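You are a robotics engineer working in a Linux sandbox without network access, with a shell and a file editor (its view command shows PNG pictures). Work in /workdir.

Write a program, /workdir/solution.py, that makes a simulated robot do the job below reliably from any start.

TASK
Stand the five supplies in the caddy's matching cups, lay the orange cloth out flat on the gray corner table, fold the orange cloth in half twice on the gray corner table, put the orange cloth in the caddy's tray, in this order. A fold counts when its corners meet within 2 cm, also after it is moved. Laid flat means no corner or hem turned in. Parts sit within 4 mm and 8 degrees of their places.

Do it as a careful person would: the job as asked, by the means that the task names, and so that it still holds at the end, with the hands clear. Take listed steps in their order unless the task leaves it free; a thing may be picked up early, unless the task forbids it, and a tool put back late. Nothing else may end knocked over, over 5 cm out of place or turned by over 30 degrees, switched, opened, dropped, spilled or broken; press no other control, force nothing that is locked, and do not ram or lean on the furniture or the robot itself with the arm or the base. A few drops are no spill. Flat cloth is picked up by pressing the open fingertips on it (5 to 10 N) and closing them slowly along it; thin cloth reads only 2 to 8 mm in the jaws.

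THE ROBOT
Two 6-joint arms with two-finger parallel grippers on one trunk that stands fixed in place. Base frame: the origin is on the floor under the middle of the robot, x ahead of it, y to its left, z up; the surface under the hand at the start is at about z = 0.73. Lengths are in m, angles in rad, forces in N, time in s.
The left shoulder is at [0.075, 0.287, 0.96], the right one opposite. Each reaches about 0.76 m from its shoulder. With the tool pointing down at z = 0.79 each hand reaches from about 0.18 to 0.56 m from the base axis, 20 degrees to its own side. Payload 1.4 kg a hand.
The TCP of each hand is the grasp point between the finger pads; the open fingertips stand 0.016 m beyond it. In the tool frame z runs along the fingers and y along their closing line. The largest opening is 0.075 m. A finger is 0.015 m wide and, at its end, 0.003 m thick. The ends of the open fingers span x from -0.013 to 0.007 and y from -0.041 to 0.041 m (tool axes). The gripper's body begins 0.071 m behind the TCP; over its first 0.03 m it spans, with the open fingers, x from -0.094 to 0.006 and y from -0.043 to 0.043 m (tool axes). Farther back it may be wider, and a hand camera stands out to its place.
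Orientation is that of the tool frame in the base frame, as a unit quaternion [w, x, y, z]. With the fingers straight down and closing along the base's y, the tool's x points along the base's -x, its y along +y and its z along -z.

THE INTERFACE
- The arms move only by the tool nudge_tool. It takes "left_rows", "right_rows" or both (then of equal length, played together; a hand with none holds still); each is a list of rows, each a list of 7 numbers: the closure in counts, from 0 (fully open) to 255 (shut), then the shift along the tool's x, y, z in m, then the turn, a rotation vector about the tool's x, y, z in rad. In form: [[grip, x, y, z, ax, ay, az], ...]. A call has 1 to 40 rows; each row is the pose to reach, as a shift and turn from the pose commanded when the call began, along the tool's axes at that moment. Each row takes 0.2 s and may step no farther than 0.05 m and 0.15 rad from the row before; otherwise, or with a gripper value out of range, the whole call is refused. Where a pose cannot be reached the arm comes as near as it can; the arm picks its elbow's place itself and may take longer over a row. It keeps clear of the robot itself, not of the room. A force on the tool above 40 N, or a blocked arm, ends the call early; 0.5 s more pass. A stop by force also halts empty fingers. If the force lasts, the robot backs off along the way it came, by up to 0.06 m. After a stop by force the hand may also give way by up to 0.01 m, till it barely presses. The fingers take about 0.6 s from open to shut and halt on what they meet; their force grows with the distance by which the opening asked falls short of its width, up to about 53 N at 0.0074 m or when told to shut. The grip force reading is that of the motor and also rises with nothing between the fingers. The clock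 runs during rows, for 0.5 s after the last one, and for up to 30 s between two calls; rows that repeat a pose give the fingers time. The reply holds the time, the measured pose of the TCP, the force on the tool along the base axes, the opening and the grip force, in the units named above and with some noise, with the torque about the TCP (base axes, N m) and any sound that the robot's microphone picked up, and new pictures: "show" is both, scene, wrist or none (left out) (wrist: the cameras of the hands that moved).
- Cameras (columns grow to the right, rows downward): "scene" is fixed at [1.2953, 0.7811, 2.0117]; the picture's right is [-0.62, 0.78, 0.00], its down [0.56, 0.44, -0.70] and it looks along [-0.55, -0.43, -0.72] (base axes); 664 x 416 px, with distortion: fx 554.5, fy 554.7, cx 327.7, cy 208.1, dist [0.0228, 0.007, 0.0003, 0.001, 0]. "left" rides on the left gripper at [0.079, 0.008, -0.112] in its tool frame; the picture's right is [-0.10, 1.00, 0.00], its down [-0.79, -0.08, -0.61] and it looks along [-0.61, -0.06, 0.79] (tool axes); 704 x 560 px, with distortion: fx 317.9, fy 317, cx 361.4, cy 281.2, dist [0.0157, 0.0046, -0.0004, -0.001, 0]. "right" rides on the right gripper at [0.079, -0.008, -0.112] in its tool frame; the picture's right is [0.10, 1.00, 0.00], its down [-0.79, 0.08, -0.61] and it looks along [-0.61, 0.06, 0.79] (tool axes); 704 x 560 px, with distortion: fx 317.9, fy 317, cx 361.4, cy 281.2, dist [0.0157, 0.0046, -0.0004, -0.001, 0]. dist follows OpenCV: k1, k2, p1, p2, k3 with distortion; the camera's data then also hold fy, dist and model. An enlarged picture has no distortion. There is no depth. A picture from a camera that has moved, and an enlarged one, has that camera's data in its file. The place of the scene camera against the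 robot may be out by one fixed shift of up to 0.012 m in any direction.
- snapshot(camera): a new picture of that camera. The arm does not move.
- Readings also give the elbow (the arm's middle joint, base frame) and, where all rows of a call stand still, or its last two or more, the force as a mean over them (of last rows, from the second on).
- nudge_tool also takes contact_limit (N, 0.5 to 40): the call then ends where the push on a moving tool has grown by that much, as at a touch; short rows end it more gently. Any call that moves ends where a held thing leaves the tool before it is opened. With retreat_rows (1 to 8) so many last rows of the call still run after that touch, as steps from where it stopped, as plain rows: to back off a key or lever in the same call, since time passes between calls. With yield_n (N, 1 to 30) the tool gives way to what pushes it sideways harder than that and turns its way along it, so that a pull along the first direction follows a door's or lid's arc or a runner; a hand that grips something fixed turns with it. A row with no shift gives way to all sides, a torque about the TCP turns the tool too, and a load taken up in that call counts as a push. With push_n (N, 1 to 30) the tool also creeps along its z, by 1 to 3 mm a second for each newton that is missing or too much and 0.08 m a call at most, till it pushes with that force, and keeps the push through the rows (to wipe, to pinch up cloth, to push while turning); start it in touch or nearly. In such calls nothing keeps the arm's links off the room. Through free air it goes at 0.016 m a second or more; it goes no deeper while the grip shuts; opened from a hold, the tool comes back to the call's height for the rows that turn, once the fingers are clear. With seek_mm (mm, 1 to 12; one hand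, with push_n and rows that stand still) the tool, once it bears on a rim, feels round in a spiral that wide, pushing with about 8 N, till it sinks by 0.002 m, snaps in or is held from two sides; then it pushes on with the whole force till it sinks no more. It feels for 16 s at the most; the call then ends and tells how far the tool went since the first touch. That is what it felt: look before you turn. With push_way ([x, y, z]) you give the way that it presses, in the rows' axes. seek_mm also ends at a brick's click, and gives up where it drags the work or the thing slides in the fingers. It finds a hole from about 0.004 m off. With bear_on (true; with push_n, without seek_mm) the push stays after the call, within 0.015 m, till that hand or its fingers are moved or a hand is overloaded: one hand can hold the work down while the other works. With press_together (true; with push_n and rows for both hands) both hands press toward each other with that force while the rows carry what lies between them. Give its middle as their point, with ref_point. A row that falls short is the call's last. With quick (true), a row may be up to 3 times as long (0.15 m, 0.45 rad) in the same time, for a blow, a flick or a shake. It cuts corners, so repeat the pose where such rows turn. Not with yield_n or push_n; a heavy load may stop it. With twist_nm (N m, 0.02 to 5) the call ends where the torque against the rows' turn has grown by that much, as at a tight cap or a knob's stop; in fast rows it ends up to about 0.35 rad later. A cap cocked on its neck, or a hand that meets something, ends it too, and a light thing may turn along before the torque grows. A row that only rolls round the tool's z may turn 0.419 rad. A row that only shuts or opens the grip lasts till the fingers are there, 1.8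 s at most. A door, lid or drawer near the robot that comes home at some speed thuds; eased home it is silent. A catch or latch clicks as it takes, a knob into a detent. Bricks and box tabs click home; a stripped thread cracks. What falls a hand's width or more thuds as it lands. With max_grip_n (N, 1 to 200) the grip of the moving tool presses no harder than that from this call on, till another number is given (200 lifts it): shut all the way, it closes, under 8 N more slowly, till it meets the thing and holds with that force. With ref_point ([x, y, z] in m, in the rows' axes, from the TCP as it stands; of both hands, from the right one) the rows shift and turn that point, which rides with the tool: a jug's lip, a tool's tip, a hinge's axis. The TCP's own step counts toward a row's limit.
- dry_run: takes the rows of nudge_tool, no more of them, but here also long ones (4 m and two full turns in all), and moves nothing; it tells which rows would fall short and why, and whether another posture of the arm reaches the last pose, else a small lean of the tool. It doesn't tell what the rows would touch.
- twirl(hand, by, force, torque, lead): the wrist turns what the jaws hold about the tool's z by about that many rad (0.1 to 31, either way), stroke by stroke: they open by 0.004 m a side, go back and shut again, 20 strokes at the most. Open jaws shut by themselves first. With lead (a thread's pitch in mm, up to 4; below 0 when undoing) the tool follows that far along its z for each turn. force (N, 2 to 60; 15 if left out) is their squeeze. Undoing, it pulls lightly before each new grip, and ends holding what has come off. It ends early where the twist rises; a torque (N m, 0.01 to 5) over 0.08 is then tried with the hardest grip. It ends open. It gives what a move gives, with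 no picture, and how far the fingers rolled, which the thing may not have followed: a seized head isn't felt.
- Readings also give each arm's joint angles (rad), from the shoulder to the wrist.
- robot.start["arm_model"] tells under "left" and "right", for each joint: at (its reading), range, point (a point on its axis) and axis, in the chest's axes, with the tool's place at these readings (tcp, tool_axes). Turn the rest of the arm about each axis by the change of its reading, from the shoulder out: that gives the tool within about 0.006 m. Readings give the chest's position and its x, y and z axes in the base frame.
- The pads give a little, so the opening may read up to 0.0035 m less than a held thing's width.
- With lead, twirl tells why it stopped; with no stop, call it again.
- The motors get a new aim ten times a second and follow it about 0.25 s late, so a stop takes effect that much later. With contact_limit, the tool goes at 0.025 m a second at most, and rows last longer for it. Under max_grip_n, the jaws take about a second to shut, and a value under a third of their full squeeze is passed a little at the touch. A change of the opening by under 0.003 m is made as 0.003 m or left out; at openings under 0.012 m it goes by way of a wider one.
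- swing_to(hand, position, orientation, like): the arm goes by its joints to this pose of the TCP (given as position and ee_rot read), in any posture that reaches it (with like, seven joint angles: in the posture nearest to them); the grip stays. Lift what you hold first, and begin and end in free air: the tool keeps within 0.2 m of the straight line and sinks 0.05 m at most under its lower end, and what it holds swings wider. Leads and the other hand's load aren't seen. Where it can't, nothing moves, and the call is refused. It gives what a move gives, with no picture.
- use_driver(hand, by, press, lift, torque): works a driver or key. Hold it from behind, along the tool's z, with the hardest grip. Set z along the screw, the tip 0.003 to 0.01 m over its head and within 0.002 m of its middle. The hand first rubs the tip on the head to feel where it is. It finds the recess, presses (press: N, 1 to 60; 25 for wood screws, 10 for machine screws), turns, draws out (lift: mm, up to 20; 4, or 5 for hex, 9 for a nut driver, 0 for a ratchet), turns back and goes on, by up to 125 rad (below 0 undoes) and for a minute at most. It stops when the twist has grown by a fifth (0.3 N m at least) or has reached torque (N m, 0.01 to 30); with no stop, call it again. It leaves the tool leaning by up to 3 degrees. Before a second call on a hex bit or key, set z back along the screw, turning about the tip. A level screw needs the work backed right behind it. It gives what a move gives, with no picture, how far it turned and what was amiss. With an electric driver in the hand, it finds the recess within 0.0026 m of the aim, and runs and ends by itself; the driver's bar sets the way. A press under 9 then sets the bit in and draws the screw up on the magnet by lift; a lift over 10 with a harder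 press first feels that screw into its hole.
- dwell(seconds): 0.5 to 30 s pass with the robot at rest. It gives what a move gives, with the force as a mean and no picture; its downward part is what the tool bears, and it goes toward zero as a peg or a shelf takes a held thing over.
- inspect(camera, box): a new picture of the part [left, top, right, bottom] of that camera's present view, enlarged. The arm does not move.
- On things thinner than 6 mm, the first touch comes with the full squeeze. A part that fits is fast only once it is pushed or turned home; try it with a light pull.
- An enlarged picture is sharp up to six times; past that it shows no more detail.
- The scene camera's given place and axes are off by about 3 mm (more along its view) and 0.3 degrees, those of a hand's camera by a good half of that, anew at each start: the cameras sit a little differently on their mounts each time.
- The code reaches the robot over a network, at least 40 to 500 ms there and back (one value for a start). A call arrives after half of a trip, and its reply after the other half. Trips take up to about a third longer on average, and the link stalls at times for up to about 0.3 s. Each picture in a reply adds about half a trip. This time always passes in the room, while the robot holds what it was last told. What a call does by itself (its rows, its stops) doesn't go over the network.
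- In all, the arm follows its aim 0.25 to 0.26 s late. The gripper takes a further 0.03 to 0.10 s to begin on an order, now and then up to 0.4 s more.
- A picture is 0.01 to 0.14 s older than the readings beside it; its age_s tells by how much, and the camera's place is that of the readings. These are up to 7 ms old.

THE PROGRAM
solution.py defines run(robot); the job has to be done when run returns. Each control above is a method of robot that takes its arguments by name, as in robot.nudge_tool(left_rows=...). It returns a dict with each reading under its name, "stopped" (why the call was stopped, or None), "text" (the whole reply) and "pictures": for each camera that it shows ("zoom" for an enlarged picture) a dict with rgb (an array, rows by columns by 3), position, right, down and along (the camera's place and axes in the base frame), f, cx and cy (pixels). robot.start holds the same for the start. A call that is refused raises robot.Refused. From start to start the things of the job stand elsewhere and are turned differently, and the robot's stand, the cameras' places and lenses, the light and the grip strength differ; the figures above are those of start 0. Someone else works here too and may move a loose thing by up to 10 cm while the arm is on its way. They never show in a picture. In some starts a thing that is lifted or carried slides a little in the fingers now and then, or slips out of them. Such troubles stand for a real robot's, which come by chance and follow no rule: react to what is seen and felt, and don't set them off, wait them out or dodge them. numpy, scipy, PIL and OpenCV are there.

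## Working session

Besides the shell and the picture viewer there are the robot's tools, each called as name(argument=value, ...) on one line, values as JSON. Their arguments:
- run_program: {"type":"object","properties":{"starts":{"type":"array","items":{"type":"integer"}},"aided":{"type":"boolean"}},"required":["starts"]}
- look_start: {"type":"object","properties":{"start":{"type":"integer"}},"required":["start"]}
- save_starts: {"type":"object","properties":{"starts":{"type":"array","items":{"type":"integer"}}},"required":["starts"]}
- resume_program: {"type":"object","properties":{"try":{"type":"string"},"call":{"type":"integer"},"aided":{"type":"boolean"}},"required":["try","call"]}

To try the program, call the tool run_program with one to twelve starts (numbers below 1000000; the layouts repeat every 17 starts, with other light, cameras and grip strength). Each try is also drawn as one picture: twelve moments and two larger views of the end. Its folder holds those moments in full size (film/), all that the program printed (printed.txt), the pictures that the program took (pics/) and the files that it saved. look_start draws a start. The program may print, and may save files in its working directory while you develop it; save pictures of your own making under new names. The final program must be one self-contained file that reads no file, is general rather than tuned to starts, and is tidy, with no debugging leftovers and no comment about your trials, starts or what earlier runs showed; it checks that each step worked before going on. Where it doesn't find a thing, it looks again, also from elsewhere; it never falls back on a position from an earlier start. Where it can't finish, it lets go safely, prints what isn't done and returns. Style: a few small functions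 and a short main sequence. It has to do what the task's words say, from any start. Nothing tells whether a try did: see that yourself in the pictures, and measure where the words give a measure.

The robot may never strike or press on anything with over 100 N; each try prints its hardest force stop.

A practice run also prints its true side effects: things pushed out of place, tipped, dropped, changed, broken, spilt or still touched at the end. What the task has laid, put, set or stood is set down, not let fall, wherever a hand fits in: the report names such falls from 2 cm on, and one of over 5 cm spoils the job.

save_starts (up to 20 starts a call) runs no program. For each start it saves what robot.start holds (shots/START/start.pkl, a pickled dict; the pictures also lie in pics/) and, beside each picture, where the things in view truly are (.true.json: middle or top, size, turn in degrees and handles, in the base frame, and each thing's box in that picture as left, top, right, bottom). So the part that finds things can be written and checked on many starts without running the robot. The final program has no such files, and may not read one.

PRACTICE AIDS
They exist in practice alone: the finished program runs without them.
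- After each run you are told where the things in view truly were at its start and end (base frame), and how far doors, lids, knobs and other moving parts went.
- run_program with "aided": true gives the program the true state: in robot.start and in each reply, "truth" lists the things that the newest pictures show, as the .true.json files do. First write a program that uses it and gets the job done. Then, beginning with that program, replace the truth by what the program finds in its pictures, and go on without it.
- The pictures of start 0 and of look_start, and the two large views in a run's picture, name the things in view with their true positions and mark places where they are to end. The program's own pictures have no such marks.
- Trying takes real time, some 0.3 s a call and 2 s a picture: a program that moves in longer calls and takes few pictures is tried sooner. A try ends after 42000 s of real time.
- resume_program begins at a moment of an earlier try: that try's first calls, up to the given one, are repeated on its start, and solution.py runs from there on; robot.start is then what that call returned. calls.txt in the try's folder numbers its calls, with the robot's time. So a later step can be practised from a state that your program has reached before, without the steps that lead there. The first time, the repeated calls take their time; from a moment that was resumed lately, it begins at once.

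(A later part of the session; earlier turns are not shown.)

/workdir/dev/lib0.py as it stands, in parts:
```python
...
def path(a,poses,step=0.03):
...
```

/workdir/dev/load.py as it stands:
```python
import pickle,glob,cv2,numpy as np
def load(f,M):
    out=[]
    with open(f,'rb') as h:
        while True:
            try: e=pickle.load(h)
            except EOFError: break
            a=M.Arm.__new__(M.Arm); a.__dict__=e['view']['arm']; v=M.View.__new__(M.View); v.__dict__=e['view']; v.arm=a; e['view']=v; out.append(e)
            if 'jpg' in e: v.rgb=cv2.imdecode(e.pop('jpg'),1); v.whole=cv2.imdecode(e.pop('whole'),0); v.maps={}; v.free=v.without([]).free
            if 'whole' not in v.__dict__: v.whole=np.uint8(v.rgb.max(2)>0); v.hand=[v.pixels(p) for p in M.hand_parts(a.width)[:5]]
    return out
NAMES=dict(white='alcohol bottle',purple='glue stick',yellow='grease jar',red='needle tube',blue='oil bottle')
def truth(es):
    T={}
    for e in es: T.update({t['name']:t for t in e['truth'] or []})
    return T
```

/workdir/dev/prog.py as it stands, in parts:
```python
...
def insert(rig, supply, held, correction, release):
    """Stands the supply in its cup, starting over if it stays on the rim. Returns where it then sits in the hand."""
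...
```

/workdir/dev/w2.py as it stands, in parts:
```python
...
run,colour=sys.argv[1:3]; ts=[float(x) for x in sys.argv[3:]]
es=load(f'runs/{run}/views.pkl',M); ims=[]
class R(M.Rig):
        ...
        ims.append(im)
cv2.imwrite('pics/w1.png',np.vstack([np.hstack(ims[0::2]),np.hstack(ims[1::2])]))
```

```bash
cd /workdir; for s in 1 4 8; do echo "=== $s"; cut -c1-170 runs/017_start$s/log.txt | grep -v -e " aim " -e " ease "| sed 's/ corr\[[-0-9,]*\]//' ; done
```

```text
=== 1
82 survey [('blue',1),('yellow',1),('red',1),('white',1),('purple',1)]
104 take ('blue',[1,0,10],0.0196)
116 regard blue held[2,1,10] 9 off[-2,7,55] m[0.9,0.4] err[2,0,1] tilt 2/1
121 regard blue held[2,1,10] 10 off[-4,6,28] m[0.8,0.3] err[1,0,1] tilt 2/1
138 enter (True,'3,-1,25/0 W4,-4,21/-0 6,-4,19/3 W1,-3,14/1 0,-3,8/0 1,-2,1/2 1,-2,1/2')
139 put ('blue','cup',True)
161 take ('yellow',[1,0,16],0.0405)
174 regard yellow held[0,1,15] 8 off[0,4,63] m[0.9,0.3] err[0,0,2] tilt 2/0
179 regard yellow held[5,2,40] 17 off[-1,-4,12] m[0.8,0.6] err[0,-1,-24] tilt 8/1
198 enter (True,'0,-1,14/-1 4,1,14/0 W5,-1,14/-0 8,-1,14/1 W6,-1,8/-0 5,-2,1/0 4,-2,-1/0')
199 put ('yellow','cup',True)
218 take ('red',[0,0,25],0.0149)
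231 regard red held[-1,1,24] -1 off[-3,-1,58] m[0.7,0.6] err[0,0,2] tilt 0/1
238 regard red held[-2,1,24] -0 off[2,1,40] m[0.7,0.6] err[0,0,1] tilt 0/1
263 enter (False,'5,2,20/1 5,1,19/3 W7,1,20/4 7,0,19/6 W8,0,19/7 8,0,19/8 W9,-1,18/10 10,-1,18/11 W11,-3,18/12 11,-3,17/12')
268 regard red held[-3,1,25] -4 off[-2,4,19] m[1.1,0.0] err[0,0,1] tilt 4/4
294 enter (False,'5,1,26/-0 W6,1,25/1 7,1,21/-0 W11,1,19/0 11,1,19/3 W11,-3,19/3 11,-2,19/4 W12,-4,19/5 12,-4,18/8')
299 regard red held[-3,1,24] -4 off[-9,1,20] m[0.8,0.3] err[0,-1,1] tilt 3/3
323 enter (False,'2,1,25/-0 W6,-2,27/0 4,-2,23/1 W4,-2,19/-1 4,-2,18/3 W9,-8,19/2 9,-8,18/6 W11,-9,18/4 11,-9,18/8')
328 regard red held[-3,1,24] -3 off[-3,-3,25] m[0.8,0.4] err[0,0,1] tilt 2/2
348 enter (False,'2,2,24/2 W3,1,22/-1 4,1,21/1 W8,2,18/1 8,2,18/2 W9,-4,18/3 10,-3,18/4 W15,-4,18/5 15,-3,17/5')
363 regard red held[-4,1,25] -4 off[-2,5,59] m[0.7,0.6] err[0,0,2] tilt 1/2
368 regard red held[-3,1,24] -4 off[3,3,40] m[0.8,0.6] err[0,0,1] tilt 2/2
392 enter (False,'2,0,19/1 3,0,19/5 W8,-2,19/5 8,-3,18/6 W9,-4,18/6 9,-6,18/8 W10,-7,18/9 10,-7,17/12 W11,-9,17/12 11,-9,17/12')
397 regard red held[-3,1,24] -5 off[-2,-7,19] m[1.1,0.1] err[0,-1,1] tilt 2/3
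=== 4
74 survey [('blue',1),('yellow',1),('red',1),('white',0),('purple',0)]
93 take ('blue',[-1,0,9],0.0198)
105 regard blue held[0,0,8] -1 off[-4,-3,53] m[1.0,0.3] err[0,0,1] tilt 1/1
110 regard blue held[0,0,8] -1 off[3,-1,41] m[1.0,0.3] err[-1,1,1] tilt 2/0
120 enter (True,'1,0,19/-1 0,0,9/0 0,1,2/-0 0,1,2/2 0,1,1/3')
122 put ('blue','cup',True)
140 take ('yellow',[4,0,17],0.0406)
151 regard yellow held[2,-1,16] 16 off[3,-8,140] m[1.1,0.1] err[2,0,0] tilt 3/4
156 regard yellow held[2,-1,16] 17 off[8,0,56] m[1.1,0.5] err[1,0,0] tilt 3/3
170 enter (True,'-1,0,19/1 -1,0,18/3 W2,0,5/-0 1,-1,2/1 1,-1,0/2')
171 put ('yellow','cup',True)
189 take ('red',[9,0,20],0.0147)
201 regard red held[11,-2,16] 24 off[1,-2,64] m[0.8,0.6] err[-1,-2,1] tilt 3/0
205 regard red held[11,-2,16] 25 off[-1,2,38] m[0.7,0.5] err[-1,-1,1] tilt 2/2
228 enter (False,'3,1,19/2 4,1,19/7 W4,2,19/5 4,1,18/9 W5,1,18/7 5,2,18/8 W8,4,18/9 8,4,17/9 W9,5,18/10 10,5,17/11')
232 regard red held[7,-1,24] 38 off[-2,-3,15] m[0.7,0.5] err[0,4,-4] tilt 14/2
252 enter (True,'2,0,18/0 3,0,18/0 W7,1,18/0 6,2,16/0 W7,5,16/2 7,5,15/5 W14,7,6/0 15,8,4/1 14,8,-3/2')
253 put ('red','cup',True)
=== 8
86 survey [('blue',0),('yellow',1),('red',1),('white',1),('purple',1)]
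114 take ('yellow',[1,0,17],0.0405)
128 regard yellow held[1,0,16] 8 off[5,2,66] m[1.1,0.8] err[0,1,1] tilt 1/2
134 regard yellow held[0,0,17] 8 off[-4,0,35] m[0.9,0.8] err[-1,1,1] tilt 1/1
145 enter (True,'-1,0,16/2 0,1,10/0 -1,1,2/3 -1,0,2/3 -1,1,2/5')
147 put ('yellow','cup',True)
168 take ('red',[1,0,25],0.0149)
180 regard red held[1,0,22] -2 off[5,-2,63] m[1.1,0.6] err[-1,2,3] tilt 2/1
186 regard red held[0,0,24] -1 off[-1,2,36] m[1.1,0.6] err[0,1,1] tilt 1/1
198 enter (True,'-2,0,13/2 -1,0,6/1 -1,0,1/2 -1,0,1/4 -1,0,1/5')
199 put ('red','cup',True)
223 take ('white',[-2,0,17],0.0337)
236 regard white held[-4,0,20] 1 off[5,-8,60] m[0.5,0.3] err[1,1,-2] tilt 1/1
242 regard white held[-5,0,19] 1 off[1,0,36] m[0.5,0.3] err[2,1,-3] tilt 1/1
269 enter (False,'2,1,21/-0 W2,0,21/-1 3,0,16/-0 W-4,-1,16/0 -4,-1,15/4 W-2,1,15/5 -2,2,15/7 W-2,2,15/8 -2,2,14/9')
274 regard white held[-4,0,19] 1 off[-2,-3,26] m[0.4,0.3] err[2,0,-2] tilt 2/1
305 enter (False,'4,2,19/-1 6,3,18/0 W5,4,16/2 5,4,15/3 5,3,15/6 W5,5,15/6 5,5,15/8 W5,7,14/7 5,6,14/11 W5,7,14/13 5,7,13/14')
311 regard white held[-4,0,19] 1 off[-6,0,16] m[0.5,0.2] err[1,0,-3] tilt 3/1
331 enter (True,'3,1,20/-1 W6,-1,20/-0 8,-1,19/-1 W10,-2,16/0 10,-2,15/4 W3,-2,13/0 3,-2,4/0 3,-2,-2/0')
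332 put ('white','cup',True)
354 take ('purple',[1,0,31],0.0241)
366 regard purple held[1,0,28] -1 off[1,-2,61] m[1.1,0.5] err[0,1,1] tilt 1/1
372 regard purple held[1,0,29] -1 off[1,1,37] m[1.1,0.2] err[-1,0,1] tilt 0/0
384 enter (True,'0,0,17/2 1,0,10/-0 -1,1,1/1 -1,1,1/2 -1,1,1/5')
385 put ('purple','cup',True)
416 take ('blue',[15,0,8],0.0196)
```

```bash
cd /workdir; cat > dev/w3.py <<'E'
import sys; sys.path.insert(0,'dev'); import prog as M, numpy as np, cv2
from load import *
ims=[]
for a in sys.argv[1:]:
    run,side,t=a.split(':'); es=load(f'runs/{run}/views.pkl',M)
    e=min((e for e in es if e['view'].arm.side[0]==side),key=lambda e:abs(e['t']-float(t))); v=e['view']
    im=v.rgb[...,::-1].copy(); c,_=cv2.findContours(v.free,cv2.RETR_LIST,cv2.CHAIN_APPROX_NONE); cv2.drawContours(im,c,-1,(255,0,0),1)
    cv2.putText(im,f"{a} {e['t']:.0f}",(5,25),0,.8,(0,0,255),2); ims.append(cv2.resize(im,(528,420),interpolation=cv2.INTER_AREA))
ims+=[ims[0]*0]*(-len(ims)%3)
cv2.imwrite('pics/w1.png',np.vstack([np.hstack(ims[i:i+3]) for i in range(0,len(ims),3)]))
E
python dev/w3.py 017_start104:r:66 017_start104:r:87 017_start104:l:88 017_start79:r:99 017_start79:l:100 017_start79:l:78; grep -n "push_n" runs/017_start171/trace.txt | cut -c1-250; grep -B1 -m1 "push_n" runs/017_start171/trace.txt | cut -c1-250
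```

```text
29:29 68.3 {'left_rows': 4, 'push_n': 5, 'push_way': [0.0, 0.0, 1.0]} | l [0.496 0.314 0.75 ] q[-0.06  1.09  1.11  1.01  1.56  0.53] w0.0751 F[1.1, 0.2, 4.7] 
30:30 71.8 {'left_rows': 14, 'push_n': 5, 'push_way': [0.0, 0.0, 1.0]} | l [0.369 0.251 0.748] q[0.14 0.65 1.96 0.53 1.57 0.28] w0.0751 F[4.4, 1.1, 8.6] 
28 66.8 {'left_rows': 2} | l [0.496 0.314 0.75 ] q[-0.06  1.09  1.11  1.01  1.56  0.53] w0.0751 F[0.9, 0.7, 4.6] 
29 68.3 {'left_rows': 4, 'push_n': 5, 'push_way': [0.0, 0.0, 1.0]} | l [0.496 0.314 0.75 ] q[-0.06  1.09  1.11  1.01  1.56  0.53] w0.0751 F[1.1, 0.2, 4.7] 
```

View /workdir/pics/w1.png

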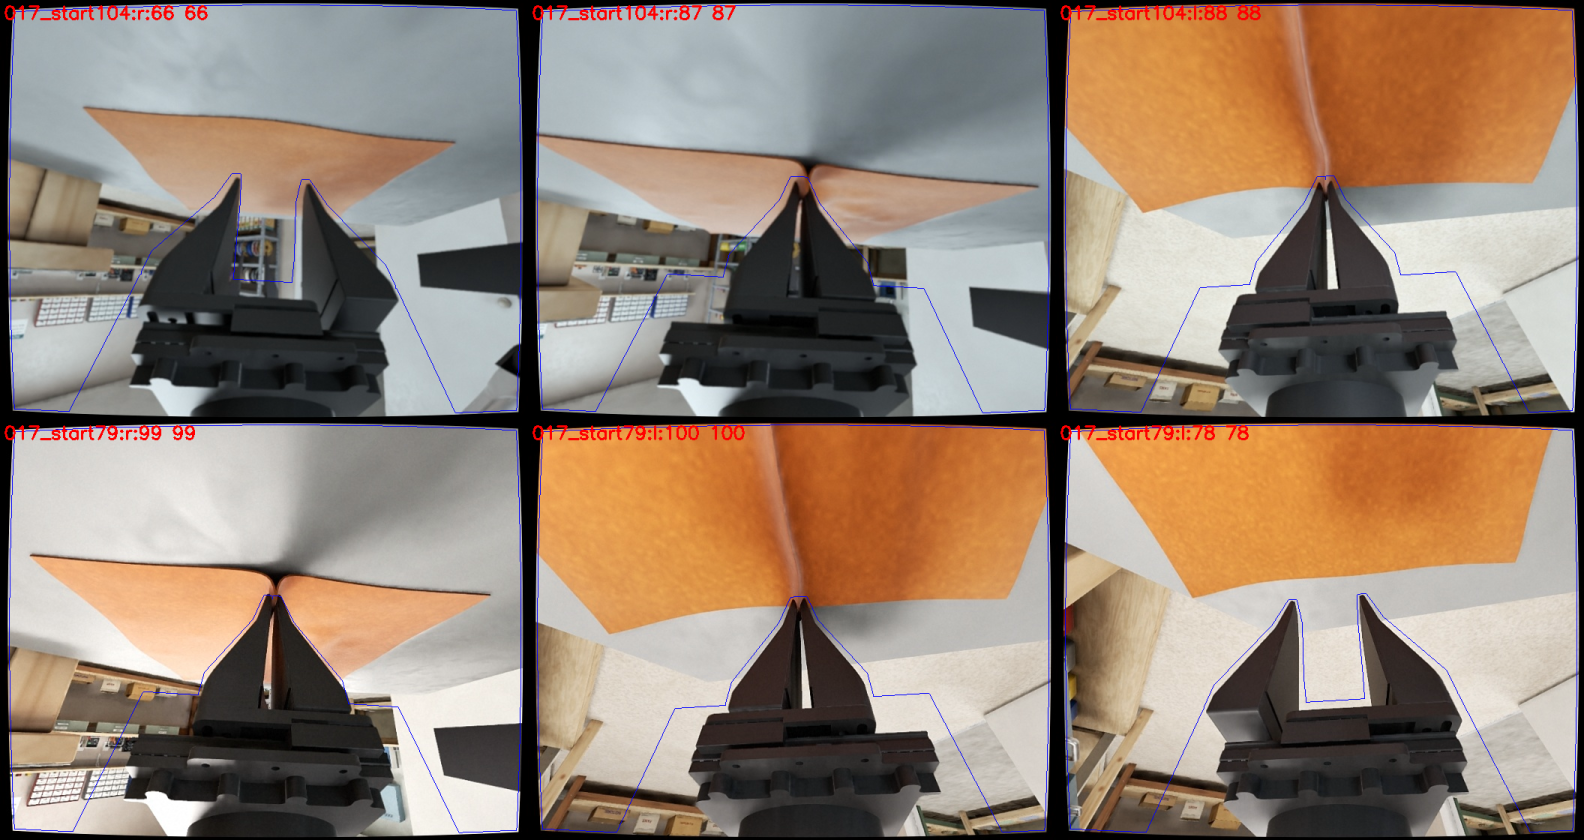

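```bash
cd /workdir; wc -l src/*.py dev/*.py; cat src/a_base.py
```

```text
   574 src/a_base.py
   162 src/b_find.py
   109 src/c_plan.py
   225 src/d_supplies.py
    56 src/e_see.py
    99 src/f_cloth.py
    53 dev/core.py
    59 dev/dbg.py
    29 dev/exp1.py
    57 dev/exp10.py
    28 dev/exp2.py
    44 dev/exp3.py
    58 dev/exp4.py
    64 dev/exp5.py
    18 dev/exp6.py
    49 dev/exp7.py
    82 dev/exp8.py
    16 dev/exp9.py
    21 dev/g1.py
    75 dev/lib0.py
     7 dev/lint.py
    16 dev/load.py
    16 dev/m1.py
    58 dev/m10.py
     9 dev/m11.py
    17 dev/m12.py
    84 dev/m2.py
    38 dev/m3.py
    36 dev/m4.py
    15 dev/m5.py
     7 dev/m6.py
    11 dev/m7.py
    15 dev/m8.py
    55 dev/m9.py
     9 dev/mock.py
    22 dev/ortho.py
  1225 dev/prog.py
    15 dev/sheet.py
    42 dev/sim.py
    24 dev/sup.py
    15 dev/t1.py
    15 dev/t2.py
    10 dev/u1.py
    13 dev/u2.py
    23 dev/u3.py
    20 dev/u4.py
    17 dev/u5.py
    11 dev/u6.py
     6 dev/u7.py
    17 dev/u8.py
    11 dev/u9.py
    20 dev/v1.py
    15 dev/v2.py
    30 dev/v3.py
    15 dev/v4.py
     7 dev/v5.py
    11 dev/w1.py
    24 dev/w2.py
    10 dev/w3.py
  3889 total
"""Stands five supplies in a caddy's cups, lays a cloth flat, folds it twice and puts it in the caddy's tray.

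Everything is found with the hand cameras. The caddy doubles as the calibration target of both arms.
A pose is a pair (position, axes as the columns of a matrix) in the base frame.
"""
import copy
import itertools

import cv2
import numpy as np
from scipy.linalg import block_diag
from scipy.ndimage import gaussian_filter1d, map_coordinates
from scipy.optimize import least_squares
from scipy.spatial import ConvexHull
from scipy.spatial.transform import Rotation

TABLE = .73
TRANSIT = TABLE + .2
UP = np.array([0., 0., 1.])
FULL_OPENING = .075
FINGERTIP = .016
CAMERA = np.array([.079, 0, -.112])
HUES = dict(red=(2, 14, .3), yellow=(52, 12, .4), green=(125, 38, .15),  # hue, spread, least saturation
            teal=(186, 17, .2), blue=(218, 16, .3), purple=(266, 24, .25))


class Failed(Exception):
    """A step did not work."""


# ---------------------------------------------------------------- geometry

def turn(vector):
    return Rotation.from_rotvec(vector).as_matrix()


def turn_of(matrix):
    return Rotation.from_matrix(matrix).as_rotvec()


def norm(v):
    return np.linalg.norm(v, axis=-1)


def unit(v):
    return v / (norm(v)[..., None] + 1e-12)


def way(heading):
    return np.array([np.cos(heading), np.sin(heading), 0.])


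def heading_of(v):
    return np.arctan2(v[1], v[0])


def level(point, z):
    return np.array([point[0], point[1], z])


def hand_axes(heading, tilt=0.):
    """Tool axes with the fingers down, leaning toward `heading` by `tilt`, and the camera behind them."""
    return turn(heading * UP) @ np.diag([-1., 1., -1.]) @ turn([0, -tilt, 0])


def frame_of(axis, side):
    """Axes with z along `axis` and y as near to `side` as can be."""
    x = unit(np.cross(side, axis))
    return np.transpose([x, np.cross(unit(axis), x), unit(axis)])


def raised(pose, by):
    return pose[0] + by * UP, pose[1]


def twisted(pose, twist):
    return pose[0] + twist[:3], turn(twist[3:]) @ pose[1]


def between(a, b, share):
    return a[0] + share * (b[0] - a[0]), a[1] @ turn(share * turn_of(a[1].T @ b[1]))


def apart(a, b):
    """How far two poses differ, a turn of 1 rad counting as 6 cm."""
    return norm(a[0] - b[0]) + .06 * norm(turn_of(a[1].T @ b[1]))


def lever(point, pivot):
    """Maps a small shift and turn about `pivot` to the twist that it gives at `point`."""
    return np.block([[np.eye(3), np.cross(point - pivot, np.eye(3))], [np.zeros((3, 3)), np.eye(3)]])


def cross_entropy(score, mean, cov, floor, rounds, count=600):
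    """Maximises score(samples, round) by refitting a Gaussian to its best samples."""
    rng = np.random.default_rng(0)
    for step in range(rounds):
        samples = rng.multivariate_normal(mean, cov, count)
        best = samples[np.argsort(-score(samples, step))[:count // 25]]
        mean, cov = best.mean(0), 1.5 * np.cov(best.T) + np.diag(np.square(floor))
    return mean


# ---------------------------------------------------------------- the robot

def box(x, y, z):
    return np.array(list(itertools.product(x, y, z)))


def hand_parts(opening):
    """The corners of the hand's convex parts in the tool frame: fingertips, finger roots, plate, motors and camera."""
    knuckle = box((-.035, .007), (0, .008), [-.012])
    tip = np.r_[box((-.013, .005), (0, .003), [FINGERTIP]), knuckle]
    root = np.r_[knuckle, box((-.098, .007), (0, .025), (-.05, -.06))]
    return [(part + [0, opening / 2, 0]) * [1, side, 1] for part in (tip, root) for side in (1, -1)] + [
        box((-.098, .007), (-.045, .045), (-.061, -.1)), box((-.11, .02), (-.065, .065), (-.13, -.22)),
        np.r_[CAMERA + box((-.012, .012), (-.02, .02), (-.012, .012)), box([0], (-.02, .02), (-.085, -.125))]]


class Arm:
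    """One arm: its kinematics, its latest readings and how far these are from the truth."""
    JOINTS = [0, 1, 3, 4, 5, 6]
    MASSES = np.array([1.4, 1., .45, .4, .7])
    SAG = np.array([0, .4, .4, 8, 13, 0]) * 1e-3
    STIFFNESS = np.array([80, 80, 80, 20, 10, 10])
    BACKLASH = np.array([1.7, .4, 0, .3, .5, .8]) * 1e-3

    def __init__(self, side, start, errors):
        model, chest = start['arm_model'][side], np.array(start['chest position'])
        self.side, self.errors = side, errors
        self.zero, self.limits, points, axes = (np.array(model[k])[self.JOINTS] for k in ('at', 'range', 'point', 'axis'))
        self.points, self.axes = points + chest, unit(axes)
        self.tool = model['tcp'] + chest, Rotation.from_matrix(np.transpose(model['tool_axes'])).as_matrix()
        self.limits[2, 0] = .38  # keeps the elbow from straightening
        self.shoulder, self.opening = self.points[0], FULL_OPENING
        self.q, self.last_way = self.zero, np.zeros(6)
        self.read(start)

    def read(self, reply):
        q = np.array(reply[self.side + '_joint angles'])[self.JOINTS]
        self.last_way = np.where(abs(q - self.q) > .002, np.sign(q - self.q), self.last_way)
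        self.q, self.width, self.push = q, reply[self.side + '_width'], reply[self.side + '_wrist_force'][2]
        w, *xyz = reply[self.side + '_ee_rot']
        self.reading = np.array(reply[self.side + '_position']), Rotation.from_quat([*xyz, w]).as_matrix()

    def chain(self, q):
        """The tool's pose, and a point on and the direction of each joint's axis."""
        axes, shift, points, lines = np.eye(3), np.zeros(3), [], []
        for line, point, angle in zip(self.axes, self.points, q - self.zero):
            points.append(axes @ point + shift)
            lines.append(axes @ line)
            axes = axes @ cv2.Rodrigues(line * angle)[0]
            shift = points[-1] - axes @ point
        return (axes @ self.tool[0] + shift, axes @ self.tool[1]), np.array(points), np.array(lines)

    def solve(self, pose, q=None, margin=.07):
        """Joint angles that reach the pose (near q, if that is given), or None."""
        if q is None:
            swing = heading_of(pose[0] - self.shoulder) - heading_of(self.tool[0] - self.shoulder)
            q = np.r_[self.zero[0] + swing * self.axes[0, 2], .6, 1.4, 1., self.zero[4], 0]
        for _ in range(25):
            (p, axes), points, lines = self.chain(q)
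            miss = np.r_[pose[0] - p, cv2.Rodrigues(pose[1] @ axes.T)[0].ravel()]
            if abs(miss).max() < 5e-4:
                return q
            jacobian = np.c_[np.cross(lines, p - points), lines]
            step = np.linalg.solve(jacobian @ jacobian.T + 2e-4 * np.eye(6), jacobian @ miss)
            q = np.clip(q + step * min(1, .6 / abs(step).max()), self.limits[:, 0] + margin, self.limits[:, 1] - margin)
        return None

    def can_follow(self, poses, q=None):
        """Whether straight moves through the poses stay in reach."""
        q = self.solve(poses[0], q, 0)
        for a, b in zip(poses, poses[1:]):
            count = 1 + int(norm(b[0] - a[0]) / .08 + norm(turn_of(a[1].T @ b[1])) / .5)
            for k in range(count):
                q = q if q is None else self.solve(between(a, b, (k + 1) / count), q)
        return q is not None

    def leaned(self, pose):
        """The pose with the fingers swung outward just enough to be in reach."""
        axis = np.cross(way(heading_of(pose[0] - self.shoulder)), UP)
        options = ((pose[0], turn(angle * axis) @ pose[1]) for angle in np.arange(0, 1, .1))
        return next((option for option in options if self.solve(option, margin=.13) is not None), pose)

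    def route(self, pose, height):
        """Poses that lead straight up to `height`, across as the joints would go, and straight down to the pose."""
        ends = [[self.leaned((level(p, max(p[2], z)), axes)) for z in (min(p[2] + .04, height), height)] for p, axes in (self.pose, pose)]
        a, b = (self.solve(end[1], margin=0) for end in ends)
        across = [] if a is None or b is None else [self.chain(a + share * (b - a))[0] for share in (.25, .5, .75)]
        stops = ends[0] + [self.leaned((level(p, max(p[2], height)), axes)) for p, axes in across] + ends[1][::-1] + [pose]
        return [b for a, b in zip([self.pose] + stops, stops) if apart(a, b) > .001] or [pose]

    def reading_after(self, turns):
        """What the reading will be once the joints have turned by so much."""
        (p, axes), (q, turned) = self.chain(self.q)[0], self.chain(self.q + turns)[0]
        return self.reading[0] + q - p, turned @ axes.T @ self.reading[1]

    def straining(self, force):
        """The reading to aim for so that the soft joints push on what the fingertips touch with this force."""
        (p, axes), points, lines = self.chain(self.q)
        return self.reading_after(np.cross(lines, p + FINGERTIP * axes[:, 2] - points) @ force / self.STIFFNESS)

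    def steering(self, point, shift):
        """The reading that shifts a point riding with the hand: by the wrist alone if only x and y are given,
        and never by the elbow, which moves in jerks."""
        _, points, lines = self.chain(self.q)
        used = [0, 0, 0, 1, 1, 0] if len(shift) == 2 else [1, 1, 0, 1, 0, 0]
        return self.reading_after(shift @ np.linalg.pinv(np.cross(lines, point - points)[:, :len(shift)] * np.c_[used]))

    def shapes(self):
        p, axes = self.pose
        return [p + part @ axes.T for part in hand_parts(self.width)]

    def error_model(self, q):
        """The twist from read to true pose is known + gain @ errors (joint offsets, then the arm's seat)."""
        (p, axes), points, lines = self.chain(q)
        jacobian = np.c_[np.cross(lines, p - points), lines].T
        centres = np.array([points[1:3].mean(0), points[2:4].mean(0), points[4], points[5], p + axes @ [-.03, 0, -.09]])
        load = [(np.cross(centres[max(j - 1, 0):] - points[j], -9.81 * UP) @ lines[j]) @ self.MASSES[max(j - 1, 0):]
                for j in range(6)]
        return jacobian @ (self.SAG * load - self.BACKLASH * self.last_way), np.c_[jacobian, lever(p, self.shoulder)]

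    def error_at(self, q):
        known, gain = self.error_model(q)
        return known + gain @ self.errors

    @property
    def pose(self):
        return twisted(self.reading, self.error_at(self.q))

    def readings_for(self, poses):
        """What the readings will be when the tool truly is at these poses."""
        q, result = self.q, []
        for pose in poses:
            solved = self.solve(twisted(pose, -self.error_at(q)), q, 0)
            q = q if solved is None else solved
            result.append(twisted(pose, -self.error_at(q)))
        return result

    def row(self, reading):
        p, axes = self.reading
        closure = 255 * np.clip(1 - self.opening / FULL_OPENING, 0, 1)
        return [float(x) for x in (closure, *(axes.T @ (reading[0] - p)), *turn_of(axes.T @ reading[1]))]


class Rig:
    """Both arms and one Kalman filter for the caddy's place (x, y, yaw) and the arms' errors."""
    ARM_SPREAD = [.012, .012, .012, .04, .04, .045, .015, .01, .006, .012, .018, .012]

    def __init__(self, robot):
        self.robot, self.supplies, self.soft = robot, new_supplies(), np.zeros((0, 3))
        self.state = np.zeros(27)
        self.cov = np.diag(np.r_[.02, .02, .1, self.ARM_SPREAD, self.ARM_SPREAD]) ** 2
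        self.slots = dict(left=slice(3, 15), right=slice(15, 27))
        self.left, self.right = self.arms = [Arm(side, robot.start, self.state[slot]) for side, slot in self.slots.items()]
        for arm in self.arms:  # the tool's position, unlike its axes, is read to some millimetres
            self.update(self.gain(arm, arm.error_model(arm.q)[1])[:3], np.zeros(3), np.eye(3) * .006 ** 2)

    def gain(self, arm, part):
        whole = np.zeros((6, 27))
        whole[:, self.slots[arm.side]] = part
        return whole

    def update(self, gain, surprise, noise):
        blend = self.cov @ gain.T @ np.linalg.inv(gain @ self.cov @ gain.T + noise)
        self.state += blend @ surprise
        self.cov -= blend @ gain @ self.cov
        return gain @ blend @ surprise

    @property
    def caddy(self):
        return level(self.state, TABLE), turn(self.state[2] * UP)

    def call(self, control, **arguments):
        reply = getattr(self.robot, control)(**arguments)
        for arm in self.arms:
            arm.read(reply)
        return reply

    def play(self, rows, **options):
        return self.call('nudge_tool', **{arm.side + '_rows': r for arm, r in rows.items()}, **options)

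    def move(self, paths, step=.035, **options):
        """Takes each arm through its list of poses, all in step. Returns why that was cut short, or None."""
        marks = {arm: [arm.reading] + arm.readings_for(poses) for arm, poses in paths.items()}
        tracks = {arm: [] for arm in paths}
        for legs in zip(*(zip(m, m[1:]) for m in marks.values())):
            count = 1 + int(max(max(norm(b[0] - a[0]) / step, norm(turn_of(a[1].T @ b[1])) / .12) for a, b in legs))
            for arm, (a, b) in zip(paths, legs):
                tracks[arm] += [between(a, b, (k + 1) / count) for k in range(count)]
        for first in range(0, len(tracks[arm]), 36):
            rows = {arm: [arm.row(r) for r in track[first:first + 36]] for arm, track in tracks.items()}
            stopped = self.play(rows, **options)['stopped']
            if stopped or any(norm(arm.reading[0] - track[:first + 36][-1][0]) > .03 for arm, track in tracks.items()):
                return stopped or 'fell short'

    def allows(self, paths):
        """Whether the robot would follow the paths without coming too near to itself."""
        rows = {arm.side + '_rows': [arm.row(r) for r in arm.readings_for(poses)] for arm, poses in paths.items()}
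        try:
            return 'fall short' not in self.robot.dry_run(**rows)['text']
        except self.robot.Refused:
            return False

    def settle(self, targets, within=.002, tries=4):
        """Repeats small moves till the soft arms have truly arrived."""
        for _ in range(tries):
            off = {arm: [pose] for arm, pose in targets.items() if apart(arm.pose, pose) > within}
            if off:
                self.move(off, step=.02)

    def press(self, arms, force):
        """Bears down with so many newtons more; with None, takes off whatever push the arms now have."""
        aims = {arm: arm.straining(UP * (max(arm.push, 0) if force is None else -force)) for arm in arms}
        return self.play({arm: [arm.row(between(arm.reading, aims[arm], k / 4)) for k in (1, 2, 3, 4)] for arm in arms})

    def set_fingers(self, arms, opening, rows=1, **options):
        plan = {arm: [] for arm in arms}
        for arm in arms:
            for arm.opening in np.linspace(arm.opening, opening, rows + 1)[1:]:
                plan[arm].append(arm.row(arm.reading))
        return self.play(plan, **options)

    def look(self, arm):
        return View(arm, self.play({arm: [arm.row(arm.reading)]}, show='wrist')['pictures'][arm.side])


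class View:
    """A hand camera's picture, undistorted, with the hand's pose and a mask of what the hand leaves free."""

    def __init__(self, arm, picture):
        self.arm, self.reading, self.error = arm, arm.reading, arm.error_model(arm.q)
        self.correction = np.zeros(6)
        p, axes = arm.reading
        self.mount = (picture['position'] - p) @ axes, axes.T @ np.transpose([picture[k] for k in ('right', 'down', 'along')])
        self.lens = np.array([[picture['f'], 0, picture['cx'] - .5],
                              [0, picture.get('fy', picture['f']), picture['cy'] - .5], [0, 0, 1]])
        self.rgb, self.whole = (cv2.undistort(image, self.lens, np.array(picture.get('dist', [0.] * 5)))
                               for image in (picture['rgb'], np.ones(picture['rgb'].shape[:2], np.uint8)))
        self.hand = [self.pixels(part) for part in hand_parts(arm.width)[:5]]
        self.free, self.maps = self.without([]).free, {}

    def without(self, shapes, hand=True):
        """The same view with these convex sets of points masked out, and its own hand too unless told otherwise."""
        view, free = copy.copy(self), self.whole.copy()
        ahead = self.pose[1] @ self.mount[1][:, 2]
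        for pixels in hand * self.hand + [self.project(points) for points in shapes if ((points - self.eye) @ ahead).min() > .02]:
            cv2.fillConvexPoly(free, cv2.convexHull(pixels.round().astype(np.int32)), 0)
        view.free, view.maps = cv2.erode(free, np.ones((5, 5), np.uint8), borderValue=0), {}
        return view

    @property
    def pose(self):
        return twisted(self.reading, self.error[0] + self.error[1] @ self.arm.errors + self.correction)

    @property
    def eye(self):
        p, axes = self.pose
        return p + axes @ self.mount[0]

    def pixels(self, local):
        seen = (local - self.mount[0]) @ self.mount[1] @ self.lens.T
        return seen[..., :2] / np.maximum(seen[..., 2:], .01)

    def project(self, points):
        p, axes = self.pose
        return self.pixels((points - p) @ axes)

    def ground(self, pixels, z=TABLE):
        """Where the pixels' rays meet the level plane at height z."""
        rays = np.c_[pixels, np.ones(len(pixels))] @ (self.pose[1] @ self.mount[1] @ np.linalg.inv(self.lens)).T
        return self.eye + rays * (z - self.eye[2]) / np.minimum(rays[:, 2:], -.05)

    def colour(self, name):
        """How surely each pixel has the named colour, from 0 to 1."""
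        if name not in self.maps:
            smooth = cv2.GaussianBlur(self.rgb, (0, 0), .7).astype(np.float32) / 255
            h, s, v = cv2.split(cv2.cvtColor(smooth, cv2.COLOR_RGB2HSV))
            if name == 'white':
                pale = v * (1 - 1.5 * s)
                share = np.clip(2.5 * pale / np.median(pale[(s < .25) & (v > .25)]) - 2.6, 0, 1)
            elif name == 'orange':  # its saturation, with the table taken as neutral gray
                h, s, v = cv2.split(cv2.cvtColor(smooth / np.median(smooth[(s < .25) & (v > .25)], 0), cv2.COLOR_RGB2HSV))
                share = s * (abs(h - 27) < 13) * (v > .65)
            else:
                hue, spread, saturation = HUES[name]
                share = np.exp(-(((h - hue + 180) % 360 - 180) / spread) ** 4)
                share *= np.clip((s - saturation) / .2, 0, 1) * np.clip(v / .08 - .5, 0, 1)
            self.maps[name] = share
        return self.maps[name] * self.free

    def layers(self, name, blur):
        """Red, green, blue and the share of the named colour or of a white label on it, blurred."""
        if (name, blur) not in self.maps:
            share = self.colour(name)
            share = np.maximum(share, .8 * self.colour('white') * cv2.dilate(share, np.ones((41, 41), np.uint8)))
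            self.maps[name, blur] = cv2.GaussianBlur(np.float32(np.dstack([self.rgb, share])), (0, 0), .8 * blur)
        return self.maps[name, blur]


def sample(image, pixels):
    return map_coordinates(image, np.moveaxis(pixels[..., ::-1], -1, 0), order=1)


def plane(z, cell, low=(.1, -.9), high=(.9, .75)):
    """A grid of points on a level plane; its rows run along x."""
    x, y = np.meshgrid(np.arange(low[0], high[0], cell), np.arange(low[1], high[1], cell), indexing='ij')
    return np.stack([x, y, np.full_like(x, z)], -1)


def look_at(point, heading, tilt, distance, lead=.28):
    """The pose from which the point is seen `lead` rad ahead of the fingers' direction."""
    axes = hand_axes(heading, tilt)
    return point - axes @ (CAMERA + distance * np.array([-np.sin(lead), 0, np.cos(lead)])), axes


# ---------------------------------------------------------------- the caddy

CUPS = dict(blue=(.0915, .0125), red=(.057, .010), yellow=(.012, .023), purple=(-.0375, .0145), white=(-.084, .020))
CUP_ROW, RIM, FLOOR = .102, .024, .004
PLATE, TRAY_END = (.107, .135), .065
CONTRAST = dict(green=(-.5, 1, -.5), blue=(0, -.7, 1), red=(1, -1, 0), yellow=(1, 0, -.3),
                purple=(.5, -.7, .7), white=(.5, 0, .5))


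def caddy_outline(eye):
    """Points, tangents and colours of the caddy's silhouette and cup rims seen from `eye`, all in its own frame."""
    (x, y), found = PLATE, []
    corners = np.array([(-x, -y, 0), (x, -y, 0), (x, TRAY_END, 0), (x, y, 0), (-x, y, 0), (-x, TRAY_END, 0), (-x, -y, 0)])
    for a, b, height in zip(corners, corners[1:], (RIM, RIM, FLOOR, FLOOR, FLOOR, RIM)):
        along = unit(b - a)
        facing = (eye - a) @ np.cross(along, UP) > 0
        for point in a + np.arange(.015, norm(b - a) - .01, .008)[:, None] * along:
            if not (facing and point[1] == -y and abs(point[0]) < .07):  # the label breaks this edge
                found.append((point + UP * (.0015 if facing else height - .0005), along, 'green'))
    for name, (x, radius) in CUPS.items():
        for out in map(way, np.arange(20) * np.pi / 10):
            found.append(([x, CUP_ROW, RIM - .0005] + out * (radius + .0011), np.cross(UP, out), name))
    return map(np.array, zip(*found))


def search_caddy(view):
    """The caddy's rough x, y and yaw by matching its plan against the view, and how well that matches."""
    cell = .005
    grid = plane(TABLE + .015, cell)
    pixels = view.project(grid)
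    layers = [2 * view.colour('green') - view.free, sum(view.colour(name) for name in CUPS if name != 'white')]
    seen = np.float32([sample(layer, pixels) for layer in layers])
    patch, results = plane(0, cell, (-.2, -.2), (.2025, .2025)), []
    for yaw in np.arange(-np.pi, np.pi, .07):
        x, y, _ = np.moveaxis(patch @ turn(yaw * UP), -1, 0)
        outside = np.maximum(abs(x) - PLATE[0], abs(y) - PLATE[1])
        cups = np.any([np.hypot(x - at, y - CUP_ROW) < radius + .008 for at, radius in CUPS.values()], 0)
        plan = np.float32([(outside < 0) * ~cups * 1. - (outside > 0) * (outside < .025), 3. * cups])
        match = sum(cv2.filter2D(a, -1, b, borderType=cv2.BORDER_CONSTANT) for a, b in zip(seen, plan))
        results.append((match.max() / (outside < 0).sum(), *grid.reshape(-1, 3)[match.argmax(), :2], yaw))
    return max(results)


def fit_caddy(view, caddy, cov):
    """The twist of the hand that lays the caddy's outline on the picture, and its covariance; or None."""
    origin, axes = caddy
    p, hand = view.pose
    points, tangents, names = caddy_outline((view.eye - origin) @ axes)
    points, tangents, edge = points @ axes.T + origin, tangents @ axes.T, names == 'green'

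    def seen(places, twists):
        return view.pixels((places - p - twists[..., None, :3]) @ turn(twists[..., 3:]) @ hand)

    across = .006 * np.cross(tangents[edge], UP)

    def overlap(twists, step):
        blur = lambda image: cv2.GaussianBlur(image, (0, 0), max(6 - step, 1.5))
        green = blur(view.colour('green') - .5 * view.free)
        total = (sample(green, seen(points[edge] - across, twists)) - sample(green, seen(points[edge] + across, twists))).sum(1)
        for name in CUPS:
            total += sample(blur(view.colour(name)), seen(points[names == name], twists)).sum(1) * (.6 if name == 'white' else 2)
        return total - .5 * (twists @ np.linalg.inv(cov) * twists).sum(1)

    twist = cross_entropy(overlap, np.zeros(6), cov, [.0007] * 3 + [.002] * 3, 8)
    weights, prior = np.array([CONTRAST[name] for name in names]), np.linalg.cholesky(np.linalg.inv(4 * cov)).T
    for reach in 6, 4, 3, 2.5:
        at = seen(points, twist)
        along = unit(seen(points + 1e-4 * tangents, twist) - at)
        targets, normals, ok = trace(view, at, along, reach, weights, ~edge)

        def misses(x):
            return ((seen(points, x) - targets) * normals).sum(1)[ok]

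        fit = least_squares(lambda x: np.r_[misses(x), .5 * prior @ x], twist, loss='cauchy', f_scale=max(.4, reach / 8), x_scale=.01)
        twist = fit.x
    good = abs(misses(twist)) < 1.2
    visible = sample(view.free, at) > .9
    if good.sum() < max(30, .45 * visible.sum()) or (~edge[ok] & good).sum() < .15 * (visible & ~edge).sum():
        return None
    return twist, .6 ** 2 * np.linalg.inv(fit.jac.T @ fit.jac)


def trace(view, at, along, reach, weights=None, ridge=None):
    """Looks across each point of an outline for any edge nearby, or for a falling edge or a ridge of weighted colours."""
    normals = along[:, ::-1] * [-1, 1]
    offsets = np.arange(-reach - 4, reach + 4.01, .125)
    line = at[:, None] + normals[:, None] * offsets[:, None]
    image = view.rgb.astype(np.float32)
    values = sum(cv2.remap(image, np.float32(line + k * along[:, None]), None, cv2.INTER_CUBIC) for k in (-1, 0, 1)) / 3
    slope, bend = 8 * gaussian_filter1d(values, 7, 1, 1), 64 * gaussian_filter1d(values, 10, 1, 2)
    strength = norm(slope) if weights is None else -(np.where(ridge[:, None, None], bend, slope) * weights[:, None]).sum(2)
    strength = strength[:, 32:-32]
    best = strength.argmax(1)
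    ok = (strength.max(1) > 3) & (best > 0) & (best < strength.shape[1] - 1) & (sample(view.free, line).min(1) > 0)
    return at + normals * offsets[32 + best, None], normals, ok


def sight_caddy(rig, views, in_front=()):
    """Refines the filter and the views' own poses by the caddy in them, searching the first anew if that has moved."""
    noise = np.diag([.001] * 3 + [.0025] * 3) ** 2
    place, cov = rig.state[:3], rig.cov.copy()
    in_front = [*in_front, *(s.surface(s.in_cup(rig.caddy)) for s in rig.supplies if s.done)]
    for anew in (False, True) if place.any() else (True,):
        if anew:
            match, *place = search_caddy(views[0])
            if match < .3:
                return False
            cov[:3], cov[:, :3] = 0, 0
            cov[:3, :3] = np.diag([.012, .012, .07]) ** 2
        origin, sightings = level(place, TABLE), []
        for view in views:
            gain = rig.gain(view.arm, view.error[1])
            gain[:, :3] = -lever(view.pose[0], origin)[:, [0, 1, 5]]
            expected = gain @ cov @ gain.T + noise
            clear = view.without(in_front + [shape for other in rig.arms if other is not view.arm for shape in other.shapes()])
            fit = fit_caddy(clear, (origin, turn(place[2] * UP)), expected + 4 * noise)
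            if fit and (anew or fit[0] @ np.linalg.solve(expected + fit[1], fit[0]) < 40):
                sightings.append((view, gain, fit[0], noise + fit[1]))
        if sightings:
            seen, gains, twists, noises = zip(*sightings)
            rig.state[:3], rig.cov = place, cov
            explained = rig.update(np.concatenate(gains), np.concatenate(twists), block_diag(*noises))
            for view, correction in zip(seen, twists - explained.reshape(-1, 6)):
                view.correction = correction
            return True
    return False


def visit(rig, arm, poses):
    """Takes the arm to the first of the poses that it can reach; tells whether there was one."""
    for pose in poses:
        path = arm.solve(pose) is not None and {arm: arm.route(pose, TRANSIT)}
        if path and rig.allows(path):
            rig.move(path, step=.045)
            return True
    return False


def park(rig, *arms):
    """Raises the hands and takes them to their own sides."""
    homes = {arm: (np.array([.28, 1.4 * arm.shoulder[1], 1.02]), hand_axes(0)) for arm in arms}
    rig.move({arm: [arm.leaned((level(arm.pose[0], max(arm.pose[0][2], .96)), arm.pose[1])), homes[arm]] for arm in arms}, step=.045)


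def calibrate(rig, arm):
    """Views the caddy from several sides, till its place and this arm's errors are known."""
    sightings = 0
    for swing, tilt, shift in (0, .2, 0), (.9, .15, .15), (-.9, .15, -.15), (0, .6, .3), (.5, .45, -.3), (-.5, .45, 0), (0, 0, 0):
        point = rig.caddy[0] if rig.state[:3].any() else np.array([.42, -.18 + shift, TABLE])
        heading = heading_of(point - arm.shoulder)
        if visit(rig, arm, (look_at(point, heading + swing * less, tilt + more, .37)
                            for less in (1, .6) for more in (0, .2, -.2, -.4, .4))):
            sightings += sight_caddy(rig, [rig.look(arm)])
        if sightings == 4:
            return
    if sightings < 2:
        raise Failed('the caddy was not found')
```

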